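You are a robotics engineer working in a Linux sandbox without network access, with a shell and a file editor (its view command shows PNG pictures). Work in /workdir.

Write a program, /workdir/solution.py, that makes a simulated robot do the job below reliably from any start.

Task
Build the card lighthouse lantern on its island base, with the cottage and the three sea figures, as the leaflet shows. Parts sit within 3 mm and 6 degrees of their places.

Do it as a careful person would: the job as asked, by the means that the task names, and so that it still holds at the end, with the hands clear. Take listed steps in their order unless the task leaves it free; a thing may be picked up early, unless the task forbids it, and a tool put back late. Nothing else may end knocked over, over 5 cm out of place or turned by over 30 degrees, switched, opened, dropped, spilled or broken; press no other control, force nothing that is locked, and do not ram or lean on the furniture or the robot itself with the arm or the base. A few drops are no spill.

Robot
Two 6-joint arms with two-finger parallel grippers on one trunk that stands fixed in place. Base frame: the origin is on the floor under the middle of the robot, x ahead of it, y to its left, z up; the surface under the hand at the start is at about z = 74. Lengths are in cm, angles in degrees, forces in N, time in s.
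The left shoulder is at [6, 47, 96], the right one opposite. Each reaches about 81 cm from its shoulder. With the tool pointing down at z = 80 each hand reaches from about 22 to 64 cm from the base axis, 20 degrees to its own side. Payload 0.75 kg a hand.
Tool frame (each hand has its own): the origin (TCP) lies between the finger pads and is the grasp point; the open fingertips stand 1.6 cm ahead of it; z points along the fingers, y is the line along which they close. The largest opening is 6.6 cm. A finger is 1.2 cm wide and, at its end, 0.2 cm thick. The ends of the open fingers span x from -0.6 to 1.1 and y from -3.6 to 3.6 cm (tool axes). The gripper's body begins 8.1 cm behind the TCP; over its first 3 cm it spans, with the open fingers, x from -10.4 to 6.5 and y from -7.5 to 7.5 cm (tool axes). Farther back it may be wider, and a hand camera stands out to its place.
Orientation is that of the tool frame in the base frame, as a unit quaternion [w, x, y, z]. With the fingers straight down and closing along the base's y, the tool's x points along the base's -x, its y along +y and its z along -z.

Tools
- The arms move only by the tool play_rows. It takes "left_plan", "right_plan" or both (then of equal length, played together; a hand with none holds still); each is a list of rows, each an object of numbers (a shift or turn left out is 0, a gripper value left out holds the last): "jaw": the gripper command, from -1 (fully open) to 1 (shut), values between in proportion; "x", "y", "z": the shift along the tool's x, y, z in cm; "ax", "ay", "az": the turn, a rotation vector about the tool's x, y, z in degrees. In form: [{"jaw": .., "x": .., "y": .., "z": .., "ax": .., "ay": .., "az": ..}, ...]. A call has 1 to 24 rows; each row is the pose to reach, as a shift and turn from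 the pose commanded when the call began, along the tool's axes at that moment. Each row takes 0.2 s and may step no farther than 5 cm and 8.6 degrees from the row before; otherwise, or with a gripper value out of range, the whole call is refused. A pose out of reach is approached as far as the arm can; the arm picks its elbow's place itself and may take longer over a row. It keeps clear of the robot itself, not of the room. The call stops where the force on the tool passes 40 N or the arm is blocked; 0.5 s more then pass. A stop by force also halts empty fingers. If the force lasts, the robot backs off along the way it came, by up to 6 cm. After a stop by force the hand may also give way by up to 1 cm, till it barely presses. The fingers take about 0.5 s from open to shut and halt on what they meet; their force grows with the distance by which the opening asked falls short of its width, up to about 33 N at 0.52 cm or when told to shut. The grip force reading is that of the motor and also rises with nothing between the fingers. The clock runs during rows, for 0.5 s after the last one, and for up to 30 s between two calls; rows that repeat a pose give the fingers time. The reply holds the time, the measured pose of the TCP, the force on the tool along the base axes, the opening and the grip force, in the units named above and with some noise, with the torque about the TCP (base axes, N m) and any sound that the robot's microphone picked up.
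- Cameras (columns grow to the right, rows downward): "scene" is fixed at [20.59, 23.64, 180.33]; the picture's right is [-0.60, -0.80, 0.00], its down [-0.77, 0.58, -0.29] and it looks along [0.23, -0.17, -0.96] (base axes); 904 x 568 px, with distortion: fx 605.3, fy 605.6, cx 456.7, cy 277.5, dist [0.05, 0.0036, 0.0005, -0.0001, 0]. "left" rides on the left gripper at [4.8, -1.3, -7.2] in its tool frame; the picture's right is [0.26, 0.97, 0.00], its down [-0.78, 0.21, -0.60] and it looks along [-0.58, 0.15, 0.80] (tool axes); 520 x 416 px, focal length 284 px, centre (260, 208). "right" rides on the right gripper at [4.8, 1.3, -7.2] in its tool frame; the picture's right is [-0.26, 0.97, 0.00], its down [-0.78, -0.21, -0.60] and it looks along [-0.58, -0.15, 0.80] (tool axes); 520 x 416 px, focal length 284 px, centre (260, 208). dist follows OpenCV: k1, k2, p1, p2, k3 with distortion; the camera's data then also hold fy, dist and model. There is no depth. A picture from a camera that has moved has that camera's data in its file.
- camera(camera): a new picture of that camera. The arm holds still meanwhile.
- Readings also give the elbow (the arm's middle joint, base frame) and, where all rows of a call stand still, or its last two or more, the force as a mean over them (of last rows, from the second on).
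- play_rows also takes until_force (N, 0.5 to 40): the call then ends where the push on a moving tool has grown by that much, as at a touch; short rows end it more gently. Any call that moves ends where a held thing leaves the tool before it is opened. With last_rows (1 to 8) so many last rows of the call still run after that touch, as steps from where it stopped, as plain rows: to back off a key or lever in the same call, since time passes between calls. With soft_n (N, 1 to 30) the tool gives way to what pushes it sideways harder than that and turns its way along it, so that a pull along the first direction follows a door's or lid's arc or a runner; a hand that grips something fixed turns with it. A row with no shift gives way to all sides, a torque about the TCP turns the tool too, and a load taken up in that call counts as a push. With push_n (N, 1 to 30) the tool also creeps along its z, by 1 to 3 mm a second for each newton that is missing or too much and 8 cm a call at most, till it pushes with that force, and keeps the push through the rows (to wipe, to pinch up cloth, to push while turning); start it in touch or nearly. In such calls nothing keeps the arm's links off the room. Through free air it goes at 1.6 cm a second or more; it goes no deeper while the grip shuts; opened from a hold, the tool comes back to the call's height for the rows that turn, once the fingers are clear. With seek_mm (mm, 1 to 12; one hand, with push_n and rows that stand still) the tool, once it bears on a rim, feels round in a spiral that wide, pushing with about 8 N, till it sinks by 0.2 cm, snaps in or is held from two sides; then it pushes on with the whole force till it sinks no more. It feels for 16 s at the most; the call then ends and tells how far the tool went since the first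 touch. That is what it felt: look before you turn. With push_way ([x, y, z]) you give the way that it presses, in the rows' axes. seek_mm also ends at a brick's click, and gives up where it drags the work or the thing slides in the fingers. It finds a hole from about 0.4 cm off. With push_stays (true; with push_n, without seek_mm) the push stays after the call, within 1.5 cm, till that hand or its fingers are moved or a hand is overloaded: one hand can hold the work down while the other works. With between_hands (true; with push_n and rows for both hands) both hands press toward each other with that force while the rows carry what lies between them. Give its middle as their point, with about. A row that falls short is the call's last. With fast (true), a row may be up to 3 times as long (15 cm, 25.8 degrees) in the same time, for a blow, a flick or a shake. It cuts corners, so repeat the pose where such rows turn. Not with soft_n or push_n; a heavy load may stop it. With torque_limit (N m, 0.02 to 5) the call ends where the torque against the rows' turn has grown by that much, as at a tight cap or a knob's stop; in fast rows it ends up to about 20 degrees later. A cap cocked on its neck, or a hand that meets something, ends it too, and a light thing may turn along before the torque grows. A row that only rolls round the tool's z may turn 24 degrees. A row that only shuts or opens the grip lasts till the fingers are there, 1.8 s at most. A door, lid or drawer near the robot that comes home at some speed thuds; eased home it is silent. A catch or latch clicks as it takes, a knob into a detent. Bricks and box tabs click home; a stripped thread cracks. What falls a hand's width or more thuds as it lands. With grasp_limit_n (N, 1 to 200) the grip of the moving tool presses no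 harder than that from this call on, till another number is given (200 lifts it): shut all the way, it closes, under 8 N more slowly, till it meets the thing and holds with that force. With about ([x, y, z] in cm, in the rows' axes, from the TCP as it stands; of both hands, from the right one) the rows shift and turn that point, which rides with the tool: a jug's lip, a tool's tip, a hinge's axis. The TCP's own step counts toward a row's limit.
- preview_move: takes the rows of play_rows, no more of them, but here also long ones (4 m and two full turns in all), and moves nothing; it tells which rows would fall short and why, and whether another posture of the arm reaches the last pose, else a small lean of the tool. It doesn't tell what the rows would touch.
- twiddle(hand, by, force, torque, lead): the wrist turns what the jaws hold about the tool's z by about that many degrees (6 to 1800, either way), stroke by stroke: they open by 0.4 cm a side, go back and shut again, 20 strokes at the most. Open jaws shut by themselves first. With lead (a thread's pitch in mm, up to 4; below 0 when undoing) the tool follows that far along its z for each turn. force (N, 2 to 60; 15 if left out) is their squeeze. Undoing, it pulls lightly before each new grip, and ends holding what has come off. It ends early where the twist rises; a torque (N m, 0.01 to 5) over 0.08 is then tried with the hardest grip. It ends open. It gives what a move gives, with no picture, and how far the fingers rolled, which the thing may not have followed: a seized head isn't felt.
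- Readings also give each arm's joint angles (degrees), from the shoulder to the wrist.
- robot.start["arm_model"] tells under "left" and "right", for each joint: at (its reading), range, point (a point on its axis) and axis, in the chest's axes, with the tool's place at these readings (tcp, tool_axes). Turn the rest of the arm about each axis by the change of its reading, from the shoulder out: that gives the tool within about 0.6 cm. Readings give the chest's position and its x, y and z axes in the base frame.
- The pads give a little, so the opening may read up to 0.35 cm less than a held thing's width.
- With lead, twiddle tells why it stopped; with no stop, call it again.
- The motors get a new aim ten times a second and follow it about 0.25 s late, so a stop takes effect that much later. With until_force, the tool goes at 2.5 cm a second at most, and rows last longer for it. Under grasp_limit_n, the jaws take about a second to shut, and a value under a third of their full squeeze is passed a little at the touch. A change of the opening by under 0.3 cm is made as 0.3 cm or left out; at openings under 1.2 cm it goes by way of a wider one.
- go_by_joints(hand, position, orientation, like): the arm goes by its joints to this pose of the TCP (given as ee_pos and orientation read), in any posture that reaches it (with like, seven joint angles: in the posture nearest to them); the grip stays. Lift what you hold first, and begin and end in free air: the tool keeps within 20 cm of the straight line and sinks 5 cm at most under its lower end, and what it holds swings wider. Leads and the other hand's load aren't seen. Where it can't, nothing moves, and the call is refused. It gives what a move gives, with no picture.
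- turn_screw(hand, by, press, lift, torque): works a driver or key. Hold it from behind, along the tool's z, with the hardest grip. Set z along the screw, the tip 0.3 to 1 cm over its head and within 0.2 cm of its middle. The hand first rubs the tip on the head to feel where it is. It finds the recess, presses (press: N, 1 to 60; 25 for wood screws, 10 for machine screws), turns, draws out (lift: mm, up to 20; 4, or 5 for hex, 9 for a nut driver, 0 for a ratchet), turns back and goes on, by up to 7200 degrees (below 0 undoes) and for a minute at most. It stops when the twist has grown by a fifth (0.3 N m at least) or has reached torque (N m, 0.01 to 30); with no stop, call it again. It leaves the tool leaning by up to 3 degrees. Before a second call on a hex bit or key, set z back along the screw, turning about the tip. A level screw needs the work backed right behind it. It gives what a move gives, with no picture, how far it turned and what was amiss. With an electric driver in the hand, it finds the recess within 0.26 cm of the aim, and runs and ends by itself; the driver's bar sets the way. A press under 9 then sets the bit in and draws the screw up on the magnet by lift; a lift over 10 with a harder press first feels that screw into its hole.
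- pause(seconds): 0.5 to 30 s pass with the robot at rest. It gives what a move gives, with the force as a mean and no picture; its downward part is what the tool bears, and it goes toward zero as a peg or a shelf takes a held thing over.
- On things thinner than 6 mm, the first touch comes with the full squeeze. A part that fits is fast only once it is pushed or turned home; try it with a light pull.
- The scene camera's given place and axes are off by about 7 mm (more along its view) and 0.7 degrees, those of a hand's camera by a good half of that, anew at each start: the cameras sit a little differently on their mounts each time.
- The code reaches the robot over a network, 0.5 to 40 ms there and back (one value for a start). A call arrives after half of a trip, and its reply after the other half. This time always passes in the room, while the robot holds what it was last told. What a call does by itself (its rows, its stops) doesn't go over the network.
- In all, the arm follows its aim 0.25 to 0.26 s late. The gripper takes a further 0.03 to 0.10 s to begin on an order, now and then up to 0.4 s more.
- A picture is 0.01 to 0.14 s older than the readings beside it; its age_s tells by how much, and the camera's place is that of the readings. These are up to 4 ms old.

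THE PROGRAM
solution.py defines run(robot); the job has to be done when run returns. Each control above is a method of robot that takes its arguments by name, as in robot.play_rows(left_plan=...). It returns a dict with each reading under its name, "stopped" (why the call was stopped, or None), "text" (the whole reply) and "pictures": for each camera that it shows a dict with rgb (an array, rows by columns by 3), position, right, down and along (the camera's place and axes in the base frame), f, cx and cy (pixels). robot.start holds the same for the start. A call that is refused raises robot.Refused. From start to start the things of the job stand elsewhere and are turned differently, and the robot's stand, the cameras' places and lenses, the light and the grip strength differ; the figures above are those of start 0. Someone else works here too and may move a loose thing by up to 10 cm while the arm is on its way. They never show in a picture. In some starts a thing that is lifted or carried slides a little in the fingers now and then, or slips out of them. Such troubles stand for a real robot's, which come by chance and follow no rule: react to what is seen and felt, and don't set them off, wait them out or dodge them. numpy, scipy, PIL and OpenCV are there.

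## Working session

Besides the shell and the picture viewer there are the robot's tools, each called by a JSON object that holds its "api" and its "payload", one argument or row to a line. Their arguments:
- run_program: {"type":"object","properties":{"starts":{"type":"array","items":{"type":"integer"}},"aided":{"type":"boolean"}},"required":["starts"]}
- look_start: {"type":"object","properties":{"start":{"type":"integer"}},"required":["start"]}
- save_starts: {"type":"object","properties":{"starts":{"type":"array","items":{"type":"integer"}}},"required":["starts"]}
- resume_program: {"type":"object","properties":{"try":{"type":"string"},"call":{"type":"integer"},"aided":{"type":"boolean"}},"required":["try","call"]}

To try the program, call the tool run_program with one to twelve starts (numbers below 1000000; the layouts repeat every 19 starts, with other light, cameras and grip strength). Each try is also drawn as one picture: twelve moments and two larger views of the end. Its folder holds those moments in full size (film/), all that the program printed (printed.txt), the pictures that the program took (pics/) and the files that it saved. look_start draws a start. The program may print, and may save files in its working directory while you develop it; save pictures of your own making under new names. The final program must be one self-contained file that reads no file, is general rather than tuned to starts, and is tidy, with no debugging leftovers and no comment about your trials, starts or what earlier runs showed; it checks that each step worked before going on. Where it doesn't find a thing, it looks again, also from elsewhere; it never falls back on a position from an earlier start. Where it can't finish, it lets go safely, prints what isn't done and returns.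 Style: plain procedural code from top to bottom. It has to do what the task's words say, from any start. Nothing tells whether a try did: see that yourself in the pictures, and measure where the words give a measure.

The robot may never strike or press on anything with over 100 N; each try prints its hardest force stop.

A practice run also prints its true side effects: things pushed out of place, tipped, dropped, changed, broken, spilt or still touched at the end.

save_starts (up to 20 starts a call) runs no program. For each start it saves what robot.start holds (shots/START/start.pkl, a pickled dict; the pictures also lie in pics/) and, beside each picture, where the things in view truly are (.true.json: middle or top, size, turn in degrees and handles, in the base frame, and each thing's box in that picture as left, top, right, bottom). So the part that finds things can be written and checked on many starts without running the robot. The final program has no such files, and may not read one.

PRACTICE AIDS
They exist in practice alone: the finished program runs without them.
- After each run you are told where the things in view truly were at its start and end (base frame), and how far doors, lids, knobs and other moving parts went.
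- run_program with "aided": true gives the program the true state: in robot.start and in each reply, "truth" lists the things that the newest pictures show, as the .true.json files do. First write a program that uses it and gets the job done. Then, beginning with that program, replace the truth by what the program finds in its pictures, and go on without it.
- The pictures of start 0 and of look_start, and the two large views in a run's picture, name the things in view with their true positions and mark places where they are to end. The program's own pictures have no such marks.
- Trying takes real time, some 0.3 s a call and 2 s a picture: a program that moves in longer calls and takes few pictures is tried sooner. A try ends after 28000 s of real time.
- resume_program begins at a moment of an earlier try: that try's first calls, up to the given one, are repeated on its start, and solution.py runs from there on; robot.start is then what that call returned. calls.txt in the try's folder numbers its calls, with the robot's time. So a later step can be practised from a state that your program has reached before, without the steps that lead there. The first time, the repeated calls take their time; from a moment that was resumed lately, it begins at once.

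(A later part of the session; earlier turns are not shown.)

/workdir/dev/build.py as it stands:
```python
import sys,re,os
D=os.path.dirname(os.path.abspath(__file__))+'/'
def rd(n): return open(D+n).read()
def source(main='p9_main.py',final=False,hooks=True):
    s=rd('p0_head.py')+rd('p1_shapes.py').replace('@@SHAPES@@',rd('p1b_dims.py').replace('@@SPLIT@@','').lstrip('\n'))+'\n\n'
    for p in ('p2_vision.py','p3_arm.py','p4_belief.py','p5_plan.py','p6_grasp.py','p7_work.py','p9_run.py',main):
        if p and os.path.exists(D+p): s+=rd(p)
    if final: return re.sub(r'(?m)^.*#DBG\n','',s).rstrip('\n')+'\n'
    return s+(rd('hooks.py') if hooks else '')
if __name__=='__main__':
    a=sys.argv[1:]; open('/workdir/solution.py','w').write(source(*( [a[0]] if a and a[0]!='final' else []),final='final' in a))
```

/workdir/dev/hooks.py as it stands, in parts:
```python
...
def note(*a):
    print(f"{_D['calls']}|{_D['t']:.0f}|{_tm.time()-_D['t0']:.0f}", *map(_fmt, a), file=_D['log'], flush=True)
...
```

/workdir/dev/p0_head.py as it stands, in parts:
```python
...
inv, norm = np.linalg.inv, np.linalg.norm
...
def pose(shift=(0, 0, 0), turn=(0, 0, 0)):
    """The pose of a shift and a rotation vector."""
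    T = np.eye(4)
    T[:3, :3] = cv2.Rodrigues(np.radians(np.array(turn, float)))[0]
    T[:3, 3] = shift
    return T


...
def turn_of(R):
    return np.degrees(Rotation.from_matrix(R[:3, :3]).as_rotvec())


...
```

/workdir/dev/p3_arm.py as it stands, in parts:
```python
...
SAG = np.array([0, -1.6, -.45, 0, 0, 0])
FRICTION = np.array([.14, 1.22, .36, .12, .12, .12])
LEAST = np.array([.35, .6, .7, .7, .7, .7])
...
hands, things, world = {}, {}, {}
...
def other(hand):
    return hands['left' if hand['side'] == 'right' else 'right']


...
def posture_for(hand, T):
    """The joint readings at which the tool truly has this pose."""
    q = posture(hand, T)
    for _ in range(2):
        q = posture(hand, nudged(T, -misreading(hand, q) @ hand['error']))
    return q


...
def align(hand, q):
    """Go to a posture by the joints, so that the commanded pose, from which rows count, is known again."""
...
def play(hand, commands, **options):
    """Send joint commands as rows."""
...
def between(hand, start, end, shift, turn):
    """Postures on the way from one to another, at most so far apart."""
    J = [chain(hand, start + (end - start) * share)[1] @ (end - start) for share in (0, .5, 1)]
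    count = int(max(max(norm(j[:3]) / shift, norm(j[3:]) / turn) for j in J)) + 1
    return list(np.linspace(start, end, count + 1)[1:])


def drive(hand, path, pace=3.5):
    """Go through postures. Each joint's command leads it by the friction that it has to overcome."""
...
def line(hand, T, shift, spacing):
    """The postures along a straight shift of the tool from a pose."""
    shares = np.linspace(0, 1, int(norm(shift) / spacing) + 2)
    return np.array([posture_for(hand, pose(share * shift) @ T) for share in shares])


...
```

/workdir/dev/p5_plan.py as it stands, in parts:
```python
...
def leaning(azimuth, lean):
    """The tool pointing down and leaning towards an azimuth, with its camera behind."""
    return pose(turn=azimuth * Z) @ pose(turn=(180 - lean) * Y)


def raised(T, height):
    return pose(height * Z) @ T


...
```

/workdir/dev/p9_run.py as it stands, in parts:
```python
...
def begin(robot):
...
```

```bash
cd /workdir; cut -d'|' -f2- runs/016_start14/log.txt
```

```text
0|0 mount left 0.86 [-0.25 0.35 0.75 0.02 0.14 0.03]
0|1 mount right 0.97 [-0.05 0.27 -0.06 0.13 0.02 -0.19]
10|5    steer [-0.03 0.11 0.09] [-0.00 0.15 -0.40 0.25 0.25 -0.00]
10|5 POSE [35.84 50.92 42.09 12.88 71.68 -41.57]
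11|6 mid [-0.00 -1.50 -0.73 0.17] [-0.02 0.00 0.19 -0.13] [0.02 -1.50 -0.92 0.31] [-0.32 -1.07 -1.82 -1.37]
12|6 mid [-0.00 -1.50 -0.73 0.17] [-0.03 -0.00 0.20 -0.13] [0.03 -1.49 -0.93 0.30] [-0.28 -0.20 -1.30 -1.24]
13|7 mid [-0.00 -1.50 -0.73 0.17] [-0.03 -0.00 0.20 -0.13] [0.03 -1.49 -0.93 0.30] [-0.75 -0.79 -1.59 -1.28]
14|7 sh1 [-0.00 -1.20 -0.73 0.17] [-0.01 -0.14 -0.21 0.40] [0.01 -1.06 -0.52 -0.23] [0.67 2.16 3.21 2.32]
14|8 sh1 [-0.00 -1.50 -0.73 0.17] [-0.01 -0.04 -0.01 -0.02] [0.01 -1.46 -0.72 0.19] [-0.31 -1.81 -2.81 -2.02]
15|8 sh1 [-0.00 -1.20 -0.73 0.17] [-0.03 -0.13 -0.11 0.30] [0.03 -1.07 -0.62 -0.12] [0.74 1.54 2.95 2.35]
16|8 sh1 [-0.00 -1.50 -0.73 0.17] [0.00 -0.08 -0.49 0.30] [-0.00 -1.41 -0.24 -0.12] [-0.06 -1.40 -1.91 -1.28]
17|9 sh1 [-0.00 -1.20 -0.73 0.17] [-0.02 -0.04 -0.34 0.18] [0.02 -1.16 -0.39 -0.00] [-0.46 -1.97 -2.49 -1.59]
17|9 sh1 [-0.00 -1.50 -0.73 0.17] [-0.03 -0.06 -0.30 0.18] [0.03 -1.44 -0.43 -0.00] [-0.08 -0.38 -0.40 -0.31]
18|9 sh1 [-0.00 -1.20 -0.73 0.17] [-0.03 -0.01 -0.10 0.01] [0.03 -1.18 -0.63 0.17] [-0.61 -1.88 -2.71 -1.87]
19|10 sh1 [-0.00 -1.50 -0.73 0.17] [-0.03 -0.03 -0.05 -0.03] [0.03 -1.46 -0.68 0.20] [0.36 0.02 -0.33 -0.46]
20|11 sh4 [-0.00 -1.20 -0.73 0.17] [-0.03 -0.05 0.28 -0.10] [0.03 -1.15 -1.01 0.27] [0.00 -0.38 -0.60 -0.42]
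21|11 sh4 [-0.00 -1.50 -0.73 0.17] [-0.05 -0.12 -0.23 0.47] [0.05 -1.38 -0.50 -0.29] [0.49 1.74 2.67 1.97]
23|12 sh4 [-0.00 -1.20 -0.73 0.17] [-0.01 -0.06 -0.11 0.02] [0.01 -1.14 -0.61 0.16] [-0.75 -1.43 -2.41 -1.80]
24|13 sh4 [-0.00 -1.50 -0.73 0.17] [-0.02 -0.11 -0.32 0.48] [0.01 -1.39 -0.41 -0.31] [0.30 2.60 3.37 2.23]
25|13 sh4 [-0.00 -1.20 -0.73 0.17] [-0.03 -0.06 0.48 -0.20] [0.03 -1.14 -1.21 0.37] [-0.36 -1.75 -2.71 -1.93]
27|14 sh4 [-0.00 -1.50 -0.73 0.17] [-0.04 -0.12 0.08 0.30] [0.03 -1.38 -0.81 -0.13] [0.42 2.43 3.04 1.96]
28|15 sh4 [-0.00 -1.20 -0.73 0.17] [-0.04 -0.10 0.00 0.30] [0.03 -1.10 -0.73 -0.12] [0.02 -0.13 0.24 0.43]
29|15 sh4 [-0.00 -1.50 -0.73 0.17] [-0.00 -0.14 -0.41 0.51] [-0.00 -1.35 -0.32 -0.33] [0.51 2.11 3.10 2.21]
30|16 tiny [-0.00 -1.48 -0.73 0.17] [0.01 -0.12 -0.50 0.52] [-0.01 -1.35 -0.23 -0.35] [0.29 0.23 0.64 0.59]
32|17 tiny [-0.00 -1.46 -0.73 0.17] [0.01 -0.12 -0.50 0.52] [-0.01 -1.34 -0.23 -0.34] [0.13 -1.12 -1.17 -0.62]
33|17 tiny [-0.00 -1.44 -0.73 0.17] [0.00 -0.12 -0.50 0.52] [-0.00 -1.32 -0.23 -0.35] [-0.51 -0.23 -0.44 -0.31]
34|18 tiny [-0.00 -1.42 -0.73 0.17] [0.00 -0.11 -0.49 0.52] [-0.00 -1.31 -0.24 -0.34] [0.62 0.46 0.85 0.75]
35|18 tiny [-0.00 -1.40 -0.73 0.17] [0.01 -0.11 -0.50 0.51] [-0.01 -1.28 -0.23 -0.34] [0.72 0.37 0.63 0.53]
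36|19 tiny [-0.00 -1.38 -0.73 0.17] [0.01 -0.11 -0.51 0.50] [-0.02 -1.27 -0.22 -0.33] [-0.36 0.08 0.30 0.32]
37|20 roll [-0.00 -1.50 -0.73 0.17] [-0.03 -0.06 -0.24 0.09] [0.03 -1.43 -0.49 0.09] [-0.24 -1.26 -2.35 -1.82]
38|20 roll [-0.00 -1.50 -0.73 0.17] [-0.02 -0.07 0.01 -0.09] [0.02 -1.42 -0.74 0.27] [-0.06 0.09 -0.60 -0.74]
40|21 roll [-0.00 -1.50 -0.73 0.17] [-0.02 -0.08 0.02 -0.08] [0.02 -1.41 -0.75 0.25] [0.19 -1.18 -1.17 -0.61]
41|21 roll [-0.00 -1.50 -0.73 0.17] [-0.02 -0.12 -0.00 0.19] [0.02 -1.38 -0.73 -0.02] [0.24 1.72 2.63 1.88]
42|22 roll [-0.00 -1.50 -0.73 0.17] [-0.05 -0.14 -0.01 0.10] [0.04 -1.35 -0.72 0.07] [0.32 1.71 2.72 2.00]
43|23 roll [-0.00 -1.50 -0.73 0.17] [-0.03 -0.15 -0.51 0.51] [0.03 -1.35 -0.22 -0.33] [-0.07 1.50 3.09 2.51]
44|23 joints [-0.00 -1.20 -0.73 0.17] [-0.03 -0.11 -0.59 0.51] [0.03 -1.08 -0.13 -0.33] [0.34 -0.53 -0.49 -0.16]
44|23 joints [-0.00 -1.50 -0.73 0.17] [-0.03 -0.14 -0.61 0.60] [0.03 -1.35 -0.12 -0.43] [0.62 1.88 3.24 2.47]
45|24 joints [-0.00 -1.20 -0.73 0.17] [-0.03 -0.10 -0.66 0.44] [0.03 -1.10 -0.07 -0.27] [-0.33 -1.41 -1.42 -0.74]
46|24 joints [-0.00 -1.50 -0.73 0.17] [-0.02 -0.13 -0.56 0.44] [0.02 -1.37 -0.17 -0.27] [0.55 1.36 2.33 1.77]
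46|25 joints [-0.00 -1.20 -0.73 0.17] [-0.02 -0.06 -0.53 0.23] [0.02 -1.13 -0.20 -0.06] [-0.45 -2.36 -2.64 -1.54]
47|25 joints [-0.00 -1.50 -0.73 0.17] [-0.03 -0.10 -0.45 0.35] [0.02 -1.39 -0.28 -0.18] [-0.24 1.28 1.96 1.36]
51|27    steer [-0.06 -0.01 -0.12] [-0.01 -0.01 0.29 0.17 -0.24 -0.06]
51|27 POSE [35.23 31.74 76.68 15.03 56.87 -46.49]
52|28 mid [-0.01 -1.51 -0.53 0.00] [-0.03 0.06 0.01 0.01] [0.02 -1.57 -0.54 -0.01] [0.22 -0.00 -1.39 -0.94]
54|28 mid [-0.01 -1.51 -0.53 0.00] [-0.03 0.04 0.05 -0.02] [0.02 -1.55 -0.58 0.02] [0.00 -0.14 -1.50 -1.00]
55|29 mid [-0.01 -1.51 -0.53 0.00] [-0.03 -0.00 0.12 -0.08] [0.01 -1.50 -0.65 0.09] [-0.22 0.21 -0.91 -0.68]
55|29 sh1 [-0.01 -1.21 -0.53 0.00] [-0.02 0.00 0.13 0.02] [0.01 -1.21 -0.65 -0.02] [-0.03 0.53 0.67 0.19]
56|29 sh1 [-0.01 -1.51 -0.53 0.00] [-0.01 -0.02 0.12 0.12] [0.00 -1.49 -0.65 -0.12] [0.16 1.36 1.81 0.77]
57|30 sh1 [-0.01 -1.21 -0.53 0.00] [-0.01 -0.02 0.09 0.07] [0.00 -1.19 -0.61 -0.07] [-0.62 0.09 -0.45 -0.25]
58|30 sh1 [-0.01 -1.51 -0.53 0.00] [-0.01 -0.02 0.08 0.07] [-0.01 -1.48 -0.61 -0.06] [0.32 0.83 0.88 0.32]
58|31 sh1 [-0.01 -1.21 -0.53 0.00] [-0.00 -0.02 0.08 0.01] [-0.01 -1.18 -0.61 -0.01] [0.02 -0.14 -0.21 0.05]
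59|31 sh1 [-0.01 -1.51 -0.53 0.00] [0.00 -0.01 0.03 0.04] [-0.02 -1.50 -0.56 -0.04] [-0.51 1.31 1.77 0.69]
60|32 sh1 [-0.01 -1.21 -0.53 0.00] [0.01 -0.01 0.01 0.03] [-0.02 -1.20 -0.54 -0.03] [-0.23 -0.21 -0.25 -0.05]
60|32 sh1 [-0.01 -1.51 -0.53 0.00] [0.01 -0.01 0.00 0.00] [-0.03 -1.50 -0.53 -0.00] [-0.11 0.85 1.28 0.57]
62|33 sh4 [-0.01 -1.21 -0.53 0.00] [0.01 -0.02 -0.01 -0.01] [-0.02 -1.18 -0.52 0.02] [0.21 -0.33 -0.11 0.20]
63|33 sh4 [-0.01 -1.51 -0.53 0.00] [0.01 -0.04 -0.03 -0.01] [-0.02 -1.46 -0.50 0.01] [-0.33 0.63 1.35 0.66]
64|34 sh4 [-0.01 -1.21 -0.53 0.00] [0.02 -0.05 -0.03 -0.01] [-0.04 -1.16 -0.49 0.02] [-0.33 -0.26 -0.72 -0.32]
66|35 sh4 [-0.01 -1.51 -0.53 0.00] [0.04 -0.03 -0.09 0.02] [-0.05 -1.47 -0.44 -0.02] [0.04 0.26 0.45 0.15]
67|36 sh4 [-0.01 -1.21 -0.53 0.00] [0.04 -0.05 -0.04 -0.02] [-0.05 -1.15 -0.48 0.02] [0.13 -0.97 -1.48 -0.62]
68|37 sh4 [-0.01 -1.51 -0.53 0.00] [0.04 -0.07 -0.04 -0.01] [-0.05 -1.44 -0.49 0.01] [0.26 0.30 0.15 -0.00]
70|38 sh4 [-0.01 -1.21 -0.53 0.00] [0.04 -0.07 -0.05 -0.03] [-0.06 -1.14 -0.48 0.03] [0.19 0.56 0.54 0.25]
71|38 sh4 [-0.01 -1.51 -0.53 0.00] [0.02 -0.06 -0.09 0.11] [-0.03 -1.44 -0.43 -0.11] [-0.15 1.01 1.59 0.67]
72|39 tiny [-0.01 -1.49 -0.53 0.00] [0.02 -0.07 -0.11 0.11] [-0.03 -1.41 -0.42 -0.11] [-0.15 0.71 1.41 0.74]
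73|40 tiny [-0.01 -1.47 -0.53 0.00] [0.03 -0.08 -0.16 0.12] [-0.04 -1.38 -0.37 -0.12] [0.23 0.74 1.18 0.56]
74|40 tiny [-0.01 -1.45 -0.53 0.00] [0.05 -0.11 -0.17 0.12] [-0.06 -1.34 -0.36 -0.11] [-0.21 0.86 1.15 0.50]
76|41 tiny [-0.01 -1.43 -0.53 0.00] [0.05 -0.11 -0.18 0.11] [-0.07 -1.32 -0.34 -0.11] [0.50 0.79 0.83 0.32]
77|42 tiny [-0.01 -1.41 -0.53 0.00] [0.05 -0.12 -0.18 0.11] [-0.06 -1.29 -0.34 -0.11] [-0.37 -0.21 -0.69 -0.47]
78|42 tiny [-0.01 -1.39 -0.53 0.00] [0.05 -0.12 -0.18 0.11] [-0.06 -1.27 -0.34 -0.11] [-0.08 -0.16 -0.31 -0.15]
79|43 roll [-0.01 -1.51 -0.53 0.00] [0.03 -0.10 -0.18 -0.07] [-0.04 -1.41 -0.35 0.07] [-0.47 -0.50 -1.89 -1.16]
80|43 roll [-0.01 -1.51 -0.53 0.00] [0.03 -0.13 -0.12 -0.11] [-0.04 -1.37 -0.41 0.11] [-0.35 0.43 -0.49 -0.59]
81|44 roll [-0.01 -1.51 -0.53 0.00] [0.03 -0.10 -0.19 0.11] [-0.05 -1.40 -0.33 -0.11] [0.18 0.43 0.79 0.31]
82|44 roll [-0.01 -1.51 -0.53 0.00] [0.06 -0.13 -0.21 0.10] [-0.07 -1.38 -0.32 -0.10] [0.57 0.65 1.19 0.59]
83|45 roll [-0.01 -1.51 -0.53 0.00] [0.02 -0.12 -0.19 -0.09] [-0.03 -1.39 -0.34 0.09] [0.17 0.11 -0.50 -0.40]
84|46 roll [-0.01 -1.51 -0.53 0.00] [0.03 -0.11 -0.19 -0.09] [-0.05 -1.39 -0.34 0.09] [0.03 -0.13 -0.68 -0.38]
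85|46 joints [-0.01 -1.21 -0.53 0.00] [0.03 -0.14 -0.14 -0.11] [-0.04 -1.07 -0.39 0.12] [-0.10 -0.50 -0.24 0.02]
86|47 joints [-0.01 -1.51 -0.53 0.00] [0.03 -0.12 -0.18 -0.08] [-0.04 -1.39 -0.35 0.08] [-0.32 0.06 0.23 0.04]
87|47 joints [-0.01 -1.21 -0.53 0.00] [0.03 -0.12 -0.19 -0.08] [-0.04 -1.09 -0.33 0.08] [0.05 0.08 -0.03 0.02]
88|47 joints [-0.01 -1.51 -0.53 0.00] [0.03 -0.12 -0.19 -0.08] [-0.04 -1.39 -0.33 0.08] [0.63 0.01 0.28 0.13]
88|48 joints [-0.01 -1.21 -0.53 0.00] [0.03 -0.12 -0.19 -0.08] [-0.04 -1.09 -0.33 0.08] [-0.26 0.43 0.28 0.07]
89|48 joints [-0.01 -1.51 -0.53 0.00] [0.03 -0.13 -0.19 -0.08] [-0.04 -1.38 -0.33 0.08] [-0.02 0.33 0.47 0.10]
89|48 END
```

```bash
cd /workdir; cat > dev/m_rep.py <<'EOF'
def run(robot):
    begin(robot)
    hand = hands['right']
    drive(other(hand), [other(hand)['rest']])
    T = pose((54, -7, 90)) @ leaning(75, 20); focus = pose(5 * Z) @ pose(turn=turn_of(inv(T)))
    foot = lambda: (hand['tool'] @ focus)[:3, 3]
    drive(hand, [posture_for(hand, raised(T, 4))])
    def jump(c): align(hand, c - hand['sag'])
    goal, back = line(hand, T, 1.5 * Z, 3); side = np.sign(back - goal + .3 * LEAST); back = goal + side * np.maximum(abs(back - goal), LEAST)
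    note('POSE', goal, back - goal)
    F = (T @ focus)[:3, 3]
    down = line(hand, T, -1.6 * Z, .401) - goal
    c0 = goal + SAG - side * FRICTION
    def come(steps):
        jump(back + SAG + side * FRICTION)
        for s in np.linspace(1, 0, steps + 1)[1:]: jump(c0 + s * (back - goal))
    for steps in (1, 3):
        out = []
        for k in range(6): come(steps); out.append(foot() - F)
        note('COME', steps, *np.array(out).T)
    for style in ('joints', 'row', 'fine', 'row+tiny', 'until'):
        out = []
        for k in range(5):
            come(1); a = foot()
            for j in range(1, 5):
                c, b = c0 + down[j], c0 + down[j - 1]
                if style == 'joints': jump(c)
                if style == 'row': play(hand, [c])
                if style == 'fine': play(hand, list(np.linspace(b, c, 11)[1:]))
                if style == 'row+tiny': play(hand, [b + (c - b) * s for s in (.9, .93, .96, 1)])
                if style == 'until': play(hand, [c], until_force=39)
                out.append(foot() - a + .4 * j * Z)
        out = np.array(out).reshape(5, 4, 3)
        note(style, 'mean', *out.mean(0).T, 'sd', *out.std(0).T)
EOF
python dev/build.py m_rep.py
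```

```text
(no output)
```

{"api": "run_program", "payload": {
  "starts": [14],
  "aided": true
}}

```text
start 14: the program ran to its end; ended at 195 s after 190 calls; force stops 0; side effects: none; picture: runs/017_start14/film.png
truly, at the start (base frame, cm): widest tower drum middle [60.1, 16.2, 76.5], turned 164.0 degrees; wide tower drum middle [54.5, 39.8, 75.6], turned 10.0 degrees; medium tower drum middle [41.5, 37.1, 75.6], turned 4.0 degrees; narrow tower drum middle [40.5, 6.6, 76.5], turned 151.0 degrees; narrowest tower drum middle [71.8, 30.3, 75.6], turned 115.0 degrees; tower gallery middle [31.6, 37.3, 75.0], turned -112.0 degrees; battery tea light middle [53.0, 15.9, 76.4], turned -40.0 degrees; lantern glazing middle [52.8, 24.7, 76.9], turned 101.0 degrees; lantern dome middle [43.2, 19.7, 76.8], turned -100.0 degrees; cottage gable middle [60.5, -21.0, 78.5], turned -90.0 degrees; cottage gable middle [60.5, -30.5, 78.5], turned -90.0 degrees; cottage wall middle [53.0, -20.4, 76.9], turned -90.0 degrees; cottage wall middle [53.0, -30.4, 76.9], turned -90.0 degrees; cottage roof middle [35.9, -10.5, 77.4], turned -120.0 degrees; whale figure middle [45.0, -21.1, 77.2], turned -90.0 degrees; seahorse figure middle [45.0, -30.5, 78.1], turned -90.0 degrees
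truly, at the end (base frame, cm): widest tower drum middle [60.1, 16.2, 76.5], turned 164.0 degrees; wide tower drum middle [54.5, 39.8, 75.6], turned 10.0 degrees; medium tower drum middle [41.5, 37.1, 75.6], turned 4.0 degrees; narrow tower drum middle [40.5, 6.6, 76.5], turned 151.0 degrees; narrowest tower drum middle [71.8, 30.3, 75.6], turned 115.0 degrees; tower gallery middle [31.6, 37.3, 75.0], turned -112.0 degrees; battery tea light middle [53.0, 15.9, 76.4], turned -40.0 degrees; lantern glazing middle [52.8, 24.7, 76.9], turned 101.0 degrees; lantern dome middle [43.2, 19.7, 76.8], turned -100.0 degrees; cottage gable middle [60.5, -21.0, 78.5], turned -90.0 degrees; cottage gable middle [60.5, -30.5, 78.5], turned -90.0 degrees; cottage wall middle [53.0, -20.4, 76.9], turned -90.0 degrees; cottage wall middle [53.0, -30.4, 76.9], turned -90.0 degrees; cottage roof middle [35.9, -10.5, 77.4], turned -120.0 degrees; whale figure middle [45.0, -21.1, 77.2], turned -90.0 degrees; seahorse figure middle [45.0, -30.5, 78.1], turned -90.0 degrees
```

```bash
cd /workdir; cat runs/017_start14/log.txt
```

```text
0|0|0 mount left 0.86 [-0.25 0.35 0.75 0.02 0.14 0.03]
0|0|0 mount right 0.97 [-0.05 0.27 -0.06 0.13 0.02 -0.19]
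4|7|3 POSE [35.84 51.07 41.69 13.13 71.93 -41.57] [0.35 0.60 -2.60 0.70 2.67 0.70]
16|16|9 COME 1 [-0.03 0.03 -0.00 -0.04 -0.05 0.02] [-0.11 -0.07 -0.07 -0.11 -0.11 -0.08] [-0.13 -0.21 -0.18 -0.19 -0.21 -0.16]
40|34|18 COME 3 [0.09 0.03 -0.00 -0.01 0.06 0.10] [-0.14 -0.06 -0.07 -0.08 -0.16 0.01] [-0.06 -0.12 -0.03 -0.11 -0.12 0.34]
70|57|30 joints mean [0.04 0.13 0.14 0.20] [-0.06 -0.06 -0.07 -0.05] [0.14 0.35 0.47 0.62] sd [0.03 0.03 0.03 0.03] [0.04 0.04 0.05 0.05] [0.05 0.12 0.10 0.08]
100|80|41 row mean [0.04 0.09 0.11 0.17] [-0.03 -0.07 -0.08 -0.06] [0.15 0.29 0.38 0.57] sd [0.06 0.07 0.08 0.08] [0.03 0.03 0.05 0.04] [0.12 0.10 0.22 0.14]
130|138|67 fine mean [0.08 0.16 0.11 0.22] [-0.08 -0.07 -0.12 -0.09] [0.12 0.41 0.42 0.71] sd [0.05 0.06 0.07 0.04] [0.04 0.04 0.05 0.02] [0.13 0.17 0.12 0.10]
160|173|84 row+tiny mean [0.05 0.10 0.17 0.22] [-0.06 -0.09 -0.06 -0.06] [0.14 0.30 0.53 0.63] sd [0.03 0.02 0.05 0.06] [0.03 0.03 0.07 0.06] [0.10 0.08 0.22 0.14]
190|195|97 until mean [0.03 0.07 0.13 0.14] [-0.04 -0.06 -0.05 -0.09] [0.12 0.24 0.44 0.46] sd [0.03 0.06 0.04 0.05] [0.03 0.04 0.01 0.02] [0.09 0.13 0.04 0.15]
190|195|97 END
```

```bash
cd /workdir; cat > dev/m_rep.py <<'EOF'
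def run(robot):
    begin(robot)
    first = max(t['centre'][0] for t in robot.start['truth']) < 73
    hand = hands['right' if first else 'left']
    drive(other(hand), [other(hand)['rest']])
    T = pose((52, -7, 90)) @ leaning(90, 35) if first else pose((52, 8, 97)) @ leaning(-40, 30)
    focus = pose(4 * Z) @ pose(turn=turn_of(inv(T)))
    foot = lambda: (hand['tool'] @ focus)[:3, 3]
    drive(hand, [posture_for(hand, raised(T, 4))])
    def jump(c): align(hand, c - hand['sag'])
    goal, back = line(hand, T, 1.5 * Z, 3); side = np.sign(back - goal + .3 * LEAST); extra = goal + side * np.maximum(abs(back - goal), LEAST) - back
    note('POSE', goal, back - goal, extra)
    for style in ('joints', .2, .5):
        for L in (1.5, 2.2, 4.):
            out, dq = [], []
            for k in range(7):
                path = line(hand, raised(T, 1.5), -L * Z, .2 if style == 'joints' else style * 1.001)
                end = path[-1].copy(); path += np.outer(np.linspace(1, 0, len(path)), extra)
                rise = path[0] + SAG + side * FRICTION; path += SAG - side * FRICTION
                if style == 'joints': jump(rise); jump(path[-1])
                else: play(hand, between(hand, hand['command'], rise, 1.5, 3) + between(hand, rise, path[0], 4, 7) + list(path[1:]))
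                out.append(foot() - (raised(T, 1.5 - L) @ focus)[:3, 3]); dq.append(hand['q'] - end)
            note(style, L, 'mean', np.mean(out, 0), 'sd', np.std(out, 0, ddof=1), 'dq', np.mean(dq, 0), np.std(dq, 0))
EOF
python dev/build.py m_rep.py
```

```text
(no output)
```

{"api": "run_program", "payload": {
  "starts": [14,3],
  "aided": true
}}

```text
start 14: the program ran to its end; ended at 189 s after 95 calls; force stops 0; side effects: none; picture: runs/018_start14/film.png
truly, at the start (base frame, cm): widest tower drum middle [60.1, 16.2, 76.5], turned 164.0 degrees; wide tower drum middle [54.5, 39.8, 75.6], turned 10.0 degrees; medium tower drum middle [41.5, 37.1, 75.6], turned 4.0 degrees; narrow tower drum middle [40.5, 6.6, 76.5], turned 151.0 degrees; narrowest tower drum middle [71.8, 30.3, 75.6], turned 115.0 degrees; tower gallery middle [31.6, 37.3, 75.0], turned -112.0 degrees; battery tea light middle [53.0, 15.9, 76.4], turned -40.0 degrees; lantern glazing middle [52.8, 24.7, 76.9], turned 101.0 degrees; lantern dome middle [43.2, 19.7, 76.8], turned -100.0 degrees; cottage gable middle [60.5, -21.0, 78.5], turned -90.0 degrees; cottage gable middle [60.5, -30.5, 78.5], turned -90.0 degrees; cottage wall middle [53.0, -20.4, 76.9], turned -90.0 degrees; cottage wall middle [53.0, -30.4, 76.9], turned -90.0 degrees; cottage roof middle [35.9, -10.5, 77.4], turned -120.0 degrees; whale figure middle [45.0, -21.1, 77.2], turned -90.0 degrees; seahorse figure middle [45.0, -30.5, 78.1], turned -90.0 degrees
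truly, at the end (base frame, cm): widest tower drum middle [60.1, 16.2, 76.5], turned 164.0 degrees; wide tower drum middle [54.5, 39.8, 75.6], turned 10.0 degrees; medium tower drum middle [41.5, 37.1, 75.6], turned 4.0 degrees; narrow tower drum middle [40.5, 6.6, 76.5], turned 151.0 degrees; narrowest tower drum middle [71.8, 30.3, 75.6], turned 115.0 degrees; tower gallery middle [31.6, 37.3, 75.0], turned -112.0 degrees; battery tea light middle [53.0, 15.9, 76.4], turned -40.0 degrees; lantern glazing middle [52.8, 24.7, 76.9], turned 101.0 degrees; lantern dome middle [43.2, 19.7, 76.8], turned -100.0 degrees; cottage gable middle [60.5, -21.0, 78.5], turned -90.0 degrees; cottage gable middle [60.5, -30.5, 78.5], turned -90.0 degrees; cottage wall middle [53.0, -20.4, 76.9], turned -90.0 degrees; cottage wall middle [53.0, -30.4, 76.9], turned -90.0 degrees; cottage roof middle [35.9, -10.5, 77.4], turned -120.0 degrees; whale figure middle [45.0, -21.1, 77.2], turned -90.0 degrees; seahorse figure middle [45.0, -30.5, 78.1], turned -90.0 degrees

start 3: the program ran to its end; ended at 190 s after 95 calls; force stops 0; side effects: none; picture: runs/018_start3/film.png
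truly, at the start (base frame, cm): widest tower drum middle [59.5, 15.3, 76.5], turned -71.0 degrees; wide tower drum middle [38.8, 6.5, 76.5], turned -9.0 degrees; medium tower drum middle [57.8, 27.8, 76.5], turned 10.0 degrees; narrow tower drum middle [70.4, 35.3, 75.6], turned 1.0 degrees; narrowest tower drum middle [43.9, 18.9, 76.5], turned -151.0 degrees; tower gallery middle [35.1, 27.4, 75.9], turned 89.0 degrees; battery tea light middle [30.4, -12.3, 75.9], turned 15.0 degrees; lantern glazing middle [73.8, 25.6, 76.0], turned -162.0 degrees; lantern dome middle [44.7, 32.4, 76.3], turned 151.0 degrees; cottage gable middle [60.5, -21.0, 78.5], turned -90.0 degrees; cottage gable middle [60.5, -30.5, 78.5], turned -90.0 degrees; cottage wall middle [53.0, -20.4, 76.9], turned -90.0 degrees; cottage wall middle [53.0, -30.4, 76.9], turned -90.0 degrees; cottage roof middle [37.5, -4.0, 77.4], turned -90.0 degrees; whale figure middle [45.0, -21.1, 77.2], turned -90.0 degrees; seahorse figure middle [45.0, -30.5, 78.1], turned -90.0 degrees
truly, at the end (base frame, cm): widest tower drum middle [59.5, 15.3, 76.5], turned -71.0 degrees; wide tower drum middle [38.8, 6.5, 76.5], turned -9.0 degrees; medium tower drum middle [57.8, 27.8, 76.5], turned 10.0 degrees; narrow tower drum middle [70.4, 35.3, 75.6], turned 1.0 degrees; narrowest tower drum middle [43.9, 18.9, 76.5], turned -151.0 degrees; tower gallery middle [35.1, 27.4, 75.9], turned 89.0 degrees; battery tea light middle [30.4, -12.3, 75.9], turned 15.0 degrees; lantern glazing middle [73.8, 25.6, 76.0], turned -162.0 degrees; lantern dome middle [44.7, 32.4, 76.3], turned 151.0 degrees; cottage gable middle [60.5, -21.0, 78.5], turned -90.0 degrees; cottage gable middle [60.5, -30.5, 78.5],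 turned -90.0 degrees; cottage wall middle [53.0, -20.4, 76.9], turned -90.0 degrees; cottage wall middle [53.0, -30.4, 76.9], turned -90.0 degrees; cottage roof middle [37.5, -4.0, 77.4], turned -90.0 degrees; whale figure middle [45.0, -21.1, 77.2], turned -90.0 degrees; seahorse figure middle [45.0, -30.5, 78.1], turned -90.0 degrees
```

```bash
cd /workdir; cat runs/018_start*/log.txt
```

```text
0|0|0 mount left 0.86 [-0.25 0.35 0.75 0.02 0.14 0.03]
0|0|1 mount right 0.97 [-0.05 0.27 -0.06 0.13 0.02 -0.19]
4|7|5 POSE [31.81 43.69 60.23 34.01 60.62 -71.18] [0.00 -0.83 -1.39 -0.67 1.85 1.41] [0.35 0.00 0.00 -0.03 0.00 0.00]
18|18|13 joints 1.50 mean [0.05 -0.05 0.07] sd [0.02 0.03 0.01] dq [0.00 0.07 -0.38 -0.37 0.35 0.08] [0.02 0.11 0.21 0.08 0.19 0.10]
32|30|21 joints 2.20 mean [0.04 -0.05 0.09] sd [0.03 0.03 0.03] dq [-0.03 0.05 -0.36 -0.27 0.38 -0.04] [0.06 0.07 0.16 0.07 0.22 0.17]
46|41|29 joints 4.00 mean [0.05 -0.07 0.05] sd [0.02 0.02 0.02] dq [-0.01 -0.01 -0.19 -0.36 0.19 -0.00] [0.04 0.09 0.10 0.17 0.10 0.17]
53|63|43 0.20 1.50 mean [0.03 -0.08 -0.01] sd [0.03 0.03 0.04] dq [-0.04 0.12 -0.31 -0.28 0.37 -0.01] [0.05 0.09 0.21 0.19 0.17 0.17]
60|89|55 0.20 2.20 mean [0.04 -0.08 0.03] sd [0.02 0.03 0.04] dq [-0.02 0.11 -0.41 -0.40 0.41 0.11] [0.03 0.09 0.13 0.04 0.09 0.12]
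74|133|83 0.20 4.00 mean [0.03 -0.05 -0.04] sd [0.07 0.03 0.06] dq [-0.05 0.23 -0.45 -0.21 0.44 -0.04] [0.05 0.12 0.27 0.22 0.16 0.18]
81|148|92 0.50 1.50 mean [0.05 -0.09 0.00] sd [0.05 0.04 0.04] dq [-0.05 0.06 -0.22 -0.28 0.24 -0.02] [0.02 0.19 0.32 0.11 0.20 0.17]
88|166|103 0.50 2.20 mean [0.04 -0.06 0.03] sd [0.03 0.05 0.02] dq [0.01 0.06 -0.32 -0.39 0.30 0.10] [0.07 0.11 0.21 0.10 0.17 0.18]
95|189|117 0.50 4.00 mean [0.02 -0.09 -0.03] sd [0.04 0.05 0.04] dq [-0.05 0.10 -0.25 -0.24 0.33 -0.05] [0.09 0.11 0.16 0.16 0.17 0.20]
95|189|117 END
0|0|0 mount left 0.92 [-0.26 0.05 0.34 -0.21 -0.08 0.14]
0|0|1 mount right 0.98 [0.07 -0.26 -0.07 -0.13 0.03 0.12]
4|6|4 POSE [-40.35 31.19 67.03 0.22 51.78 -0.44] [0.00 -0.41 -2.19 -0.01 2.60 0.01] [0.35 -0.19 0.00 0.71 0.00 0.69]
18|17|12 joints 1.50 mean [0.06 0.04 0.22] sd [0.02 0.02 0.01] dq [0.03 -0.06 -0.30 0.09 0.31 -0.07] [0.06 0.11 0.26 0.18 0.31 0.12]
32|28|20 joints 2.20 mean [0.06 0.04 0.24] sd [0.02 0.02 0.03] dq [0.03 -0.10 -0.27 0.11 0.29 -0.12] [0.04 0.06 0.18 0.09 0.25 0.11]
46|41|29 joints 4.00 mean [0.03 0.01 0.20] sd [0.02 0.04 0.02] dq [-0.00 -0.07 -0.25 0.09 0.31 -0.14] [0.03 0.09 0.19 0.07 0.19 0.08]
53|63|43 0.20 1.50 mean [-0.01 -0.01 0.08] sd [0.05 0.06 0.07] dq [-0.02 0.05 -0.28 0.04 0.33 -0.00] [0.05 0.12 0.19 0.22 0.14 0.17]
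60|89|56 0.20 2.20 mean [-0.03 -0.07 0.09] sd [0.09 0.03 0.11] dq [-0.04 0.16 -0.51 -0.08 0.54 0.07] [0.03 0.15 0.33 0.15 0.25 0.05]
74|133|83 0.20 4.00 mean [-0.05 -0.04 0.05] sd [0.05 0.05 0.10] dq [-0.08 0.07 -0.28 0.07 0.38 -0.09] [0.04 0.09 0.23 0.20 0.26 0.11]
81|149|93 0.50 1.50 mean [0.06 0.00 0.14] sd [0.03 0.05 0.06] dq [0.02 0.11 -0.49 0.07 0.45 0.32] [0.04 0.09 0.24 0.10 0.22 0.10]
88|166|104 0.50 2.20 mean [0.04 0.01 0.11] sd [0.06 0.06 0.04] dq [0.07 0.01 -0.24 -0.13 0.24 0.40] [0.05 0.13 0.26 0.13 0.23 0.04]
95|190|118 0.50 4.00 mean [0.05 0.02 0.08] sd [0.04 0.03 0.04] dq [0.06 0.07 -0.31 -0.05 0.32 0.31] [0.04 0.15 0.35 0.06 0.34 0.11]
95|190|118 END
```

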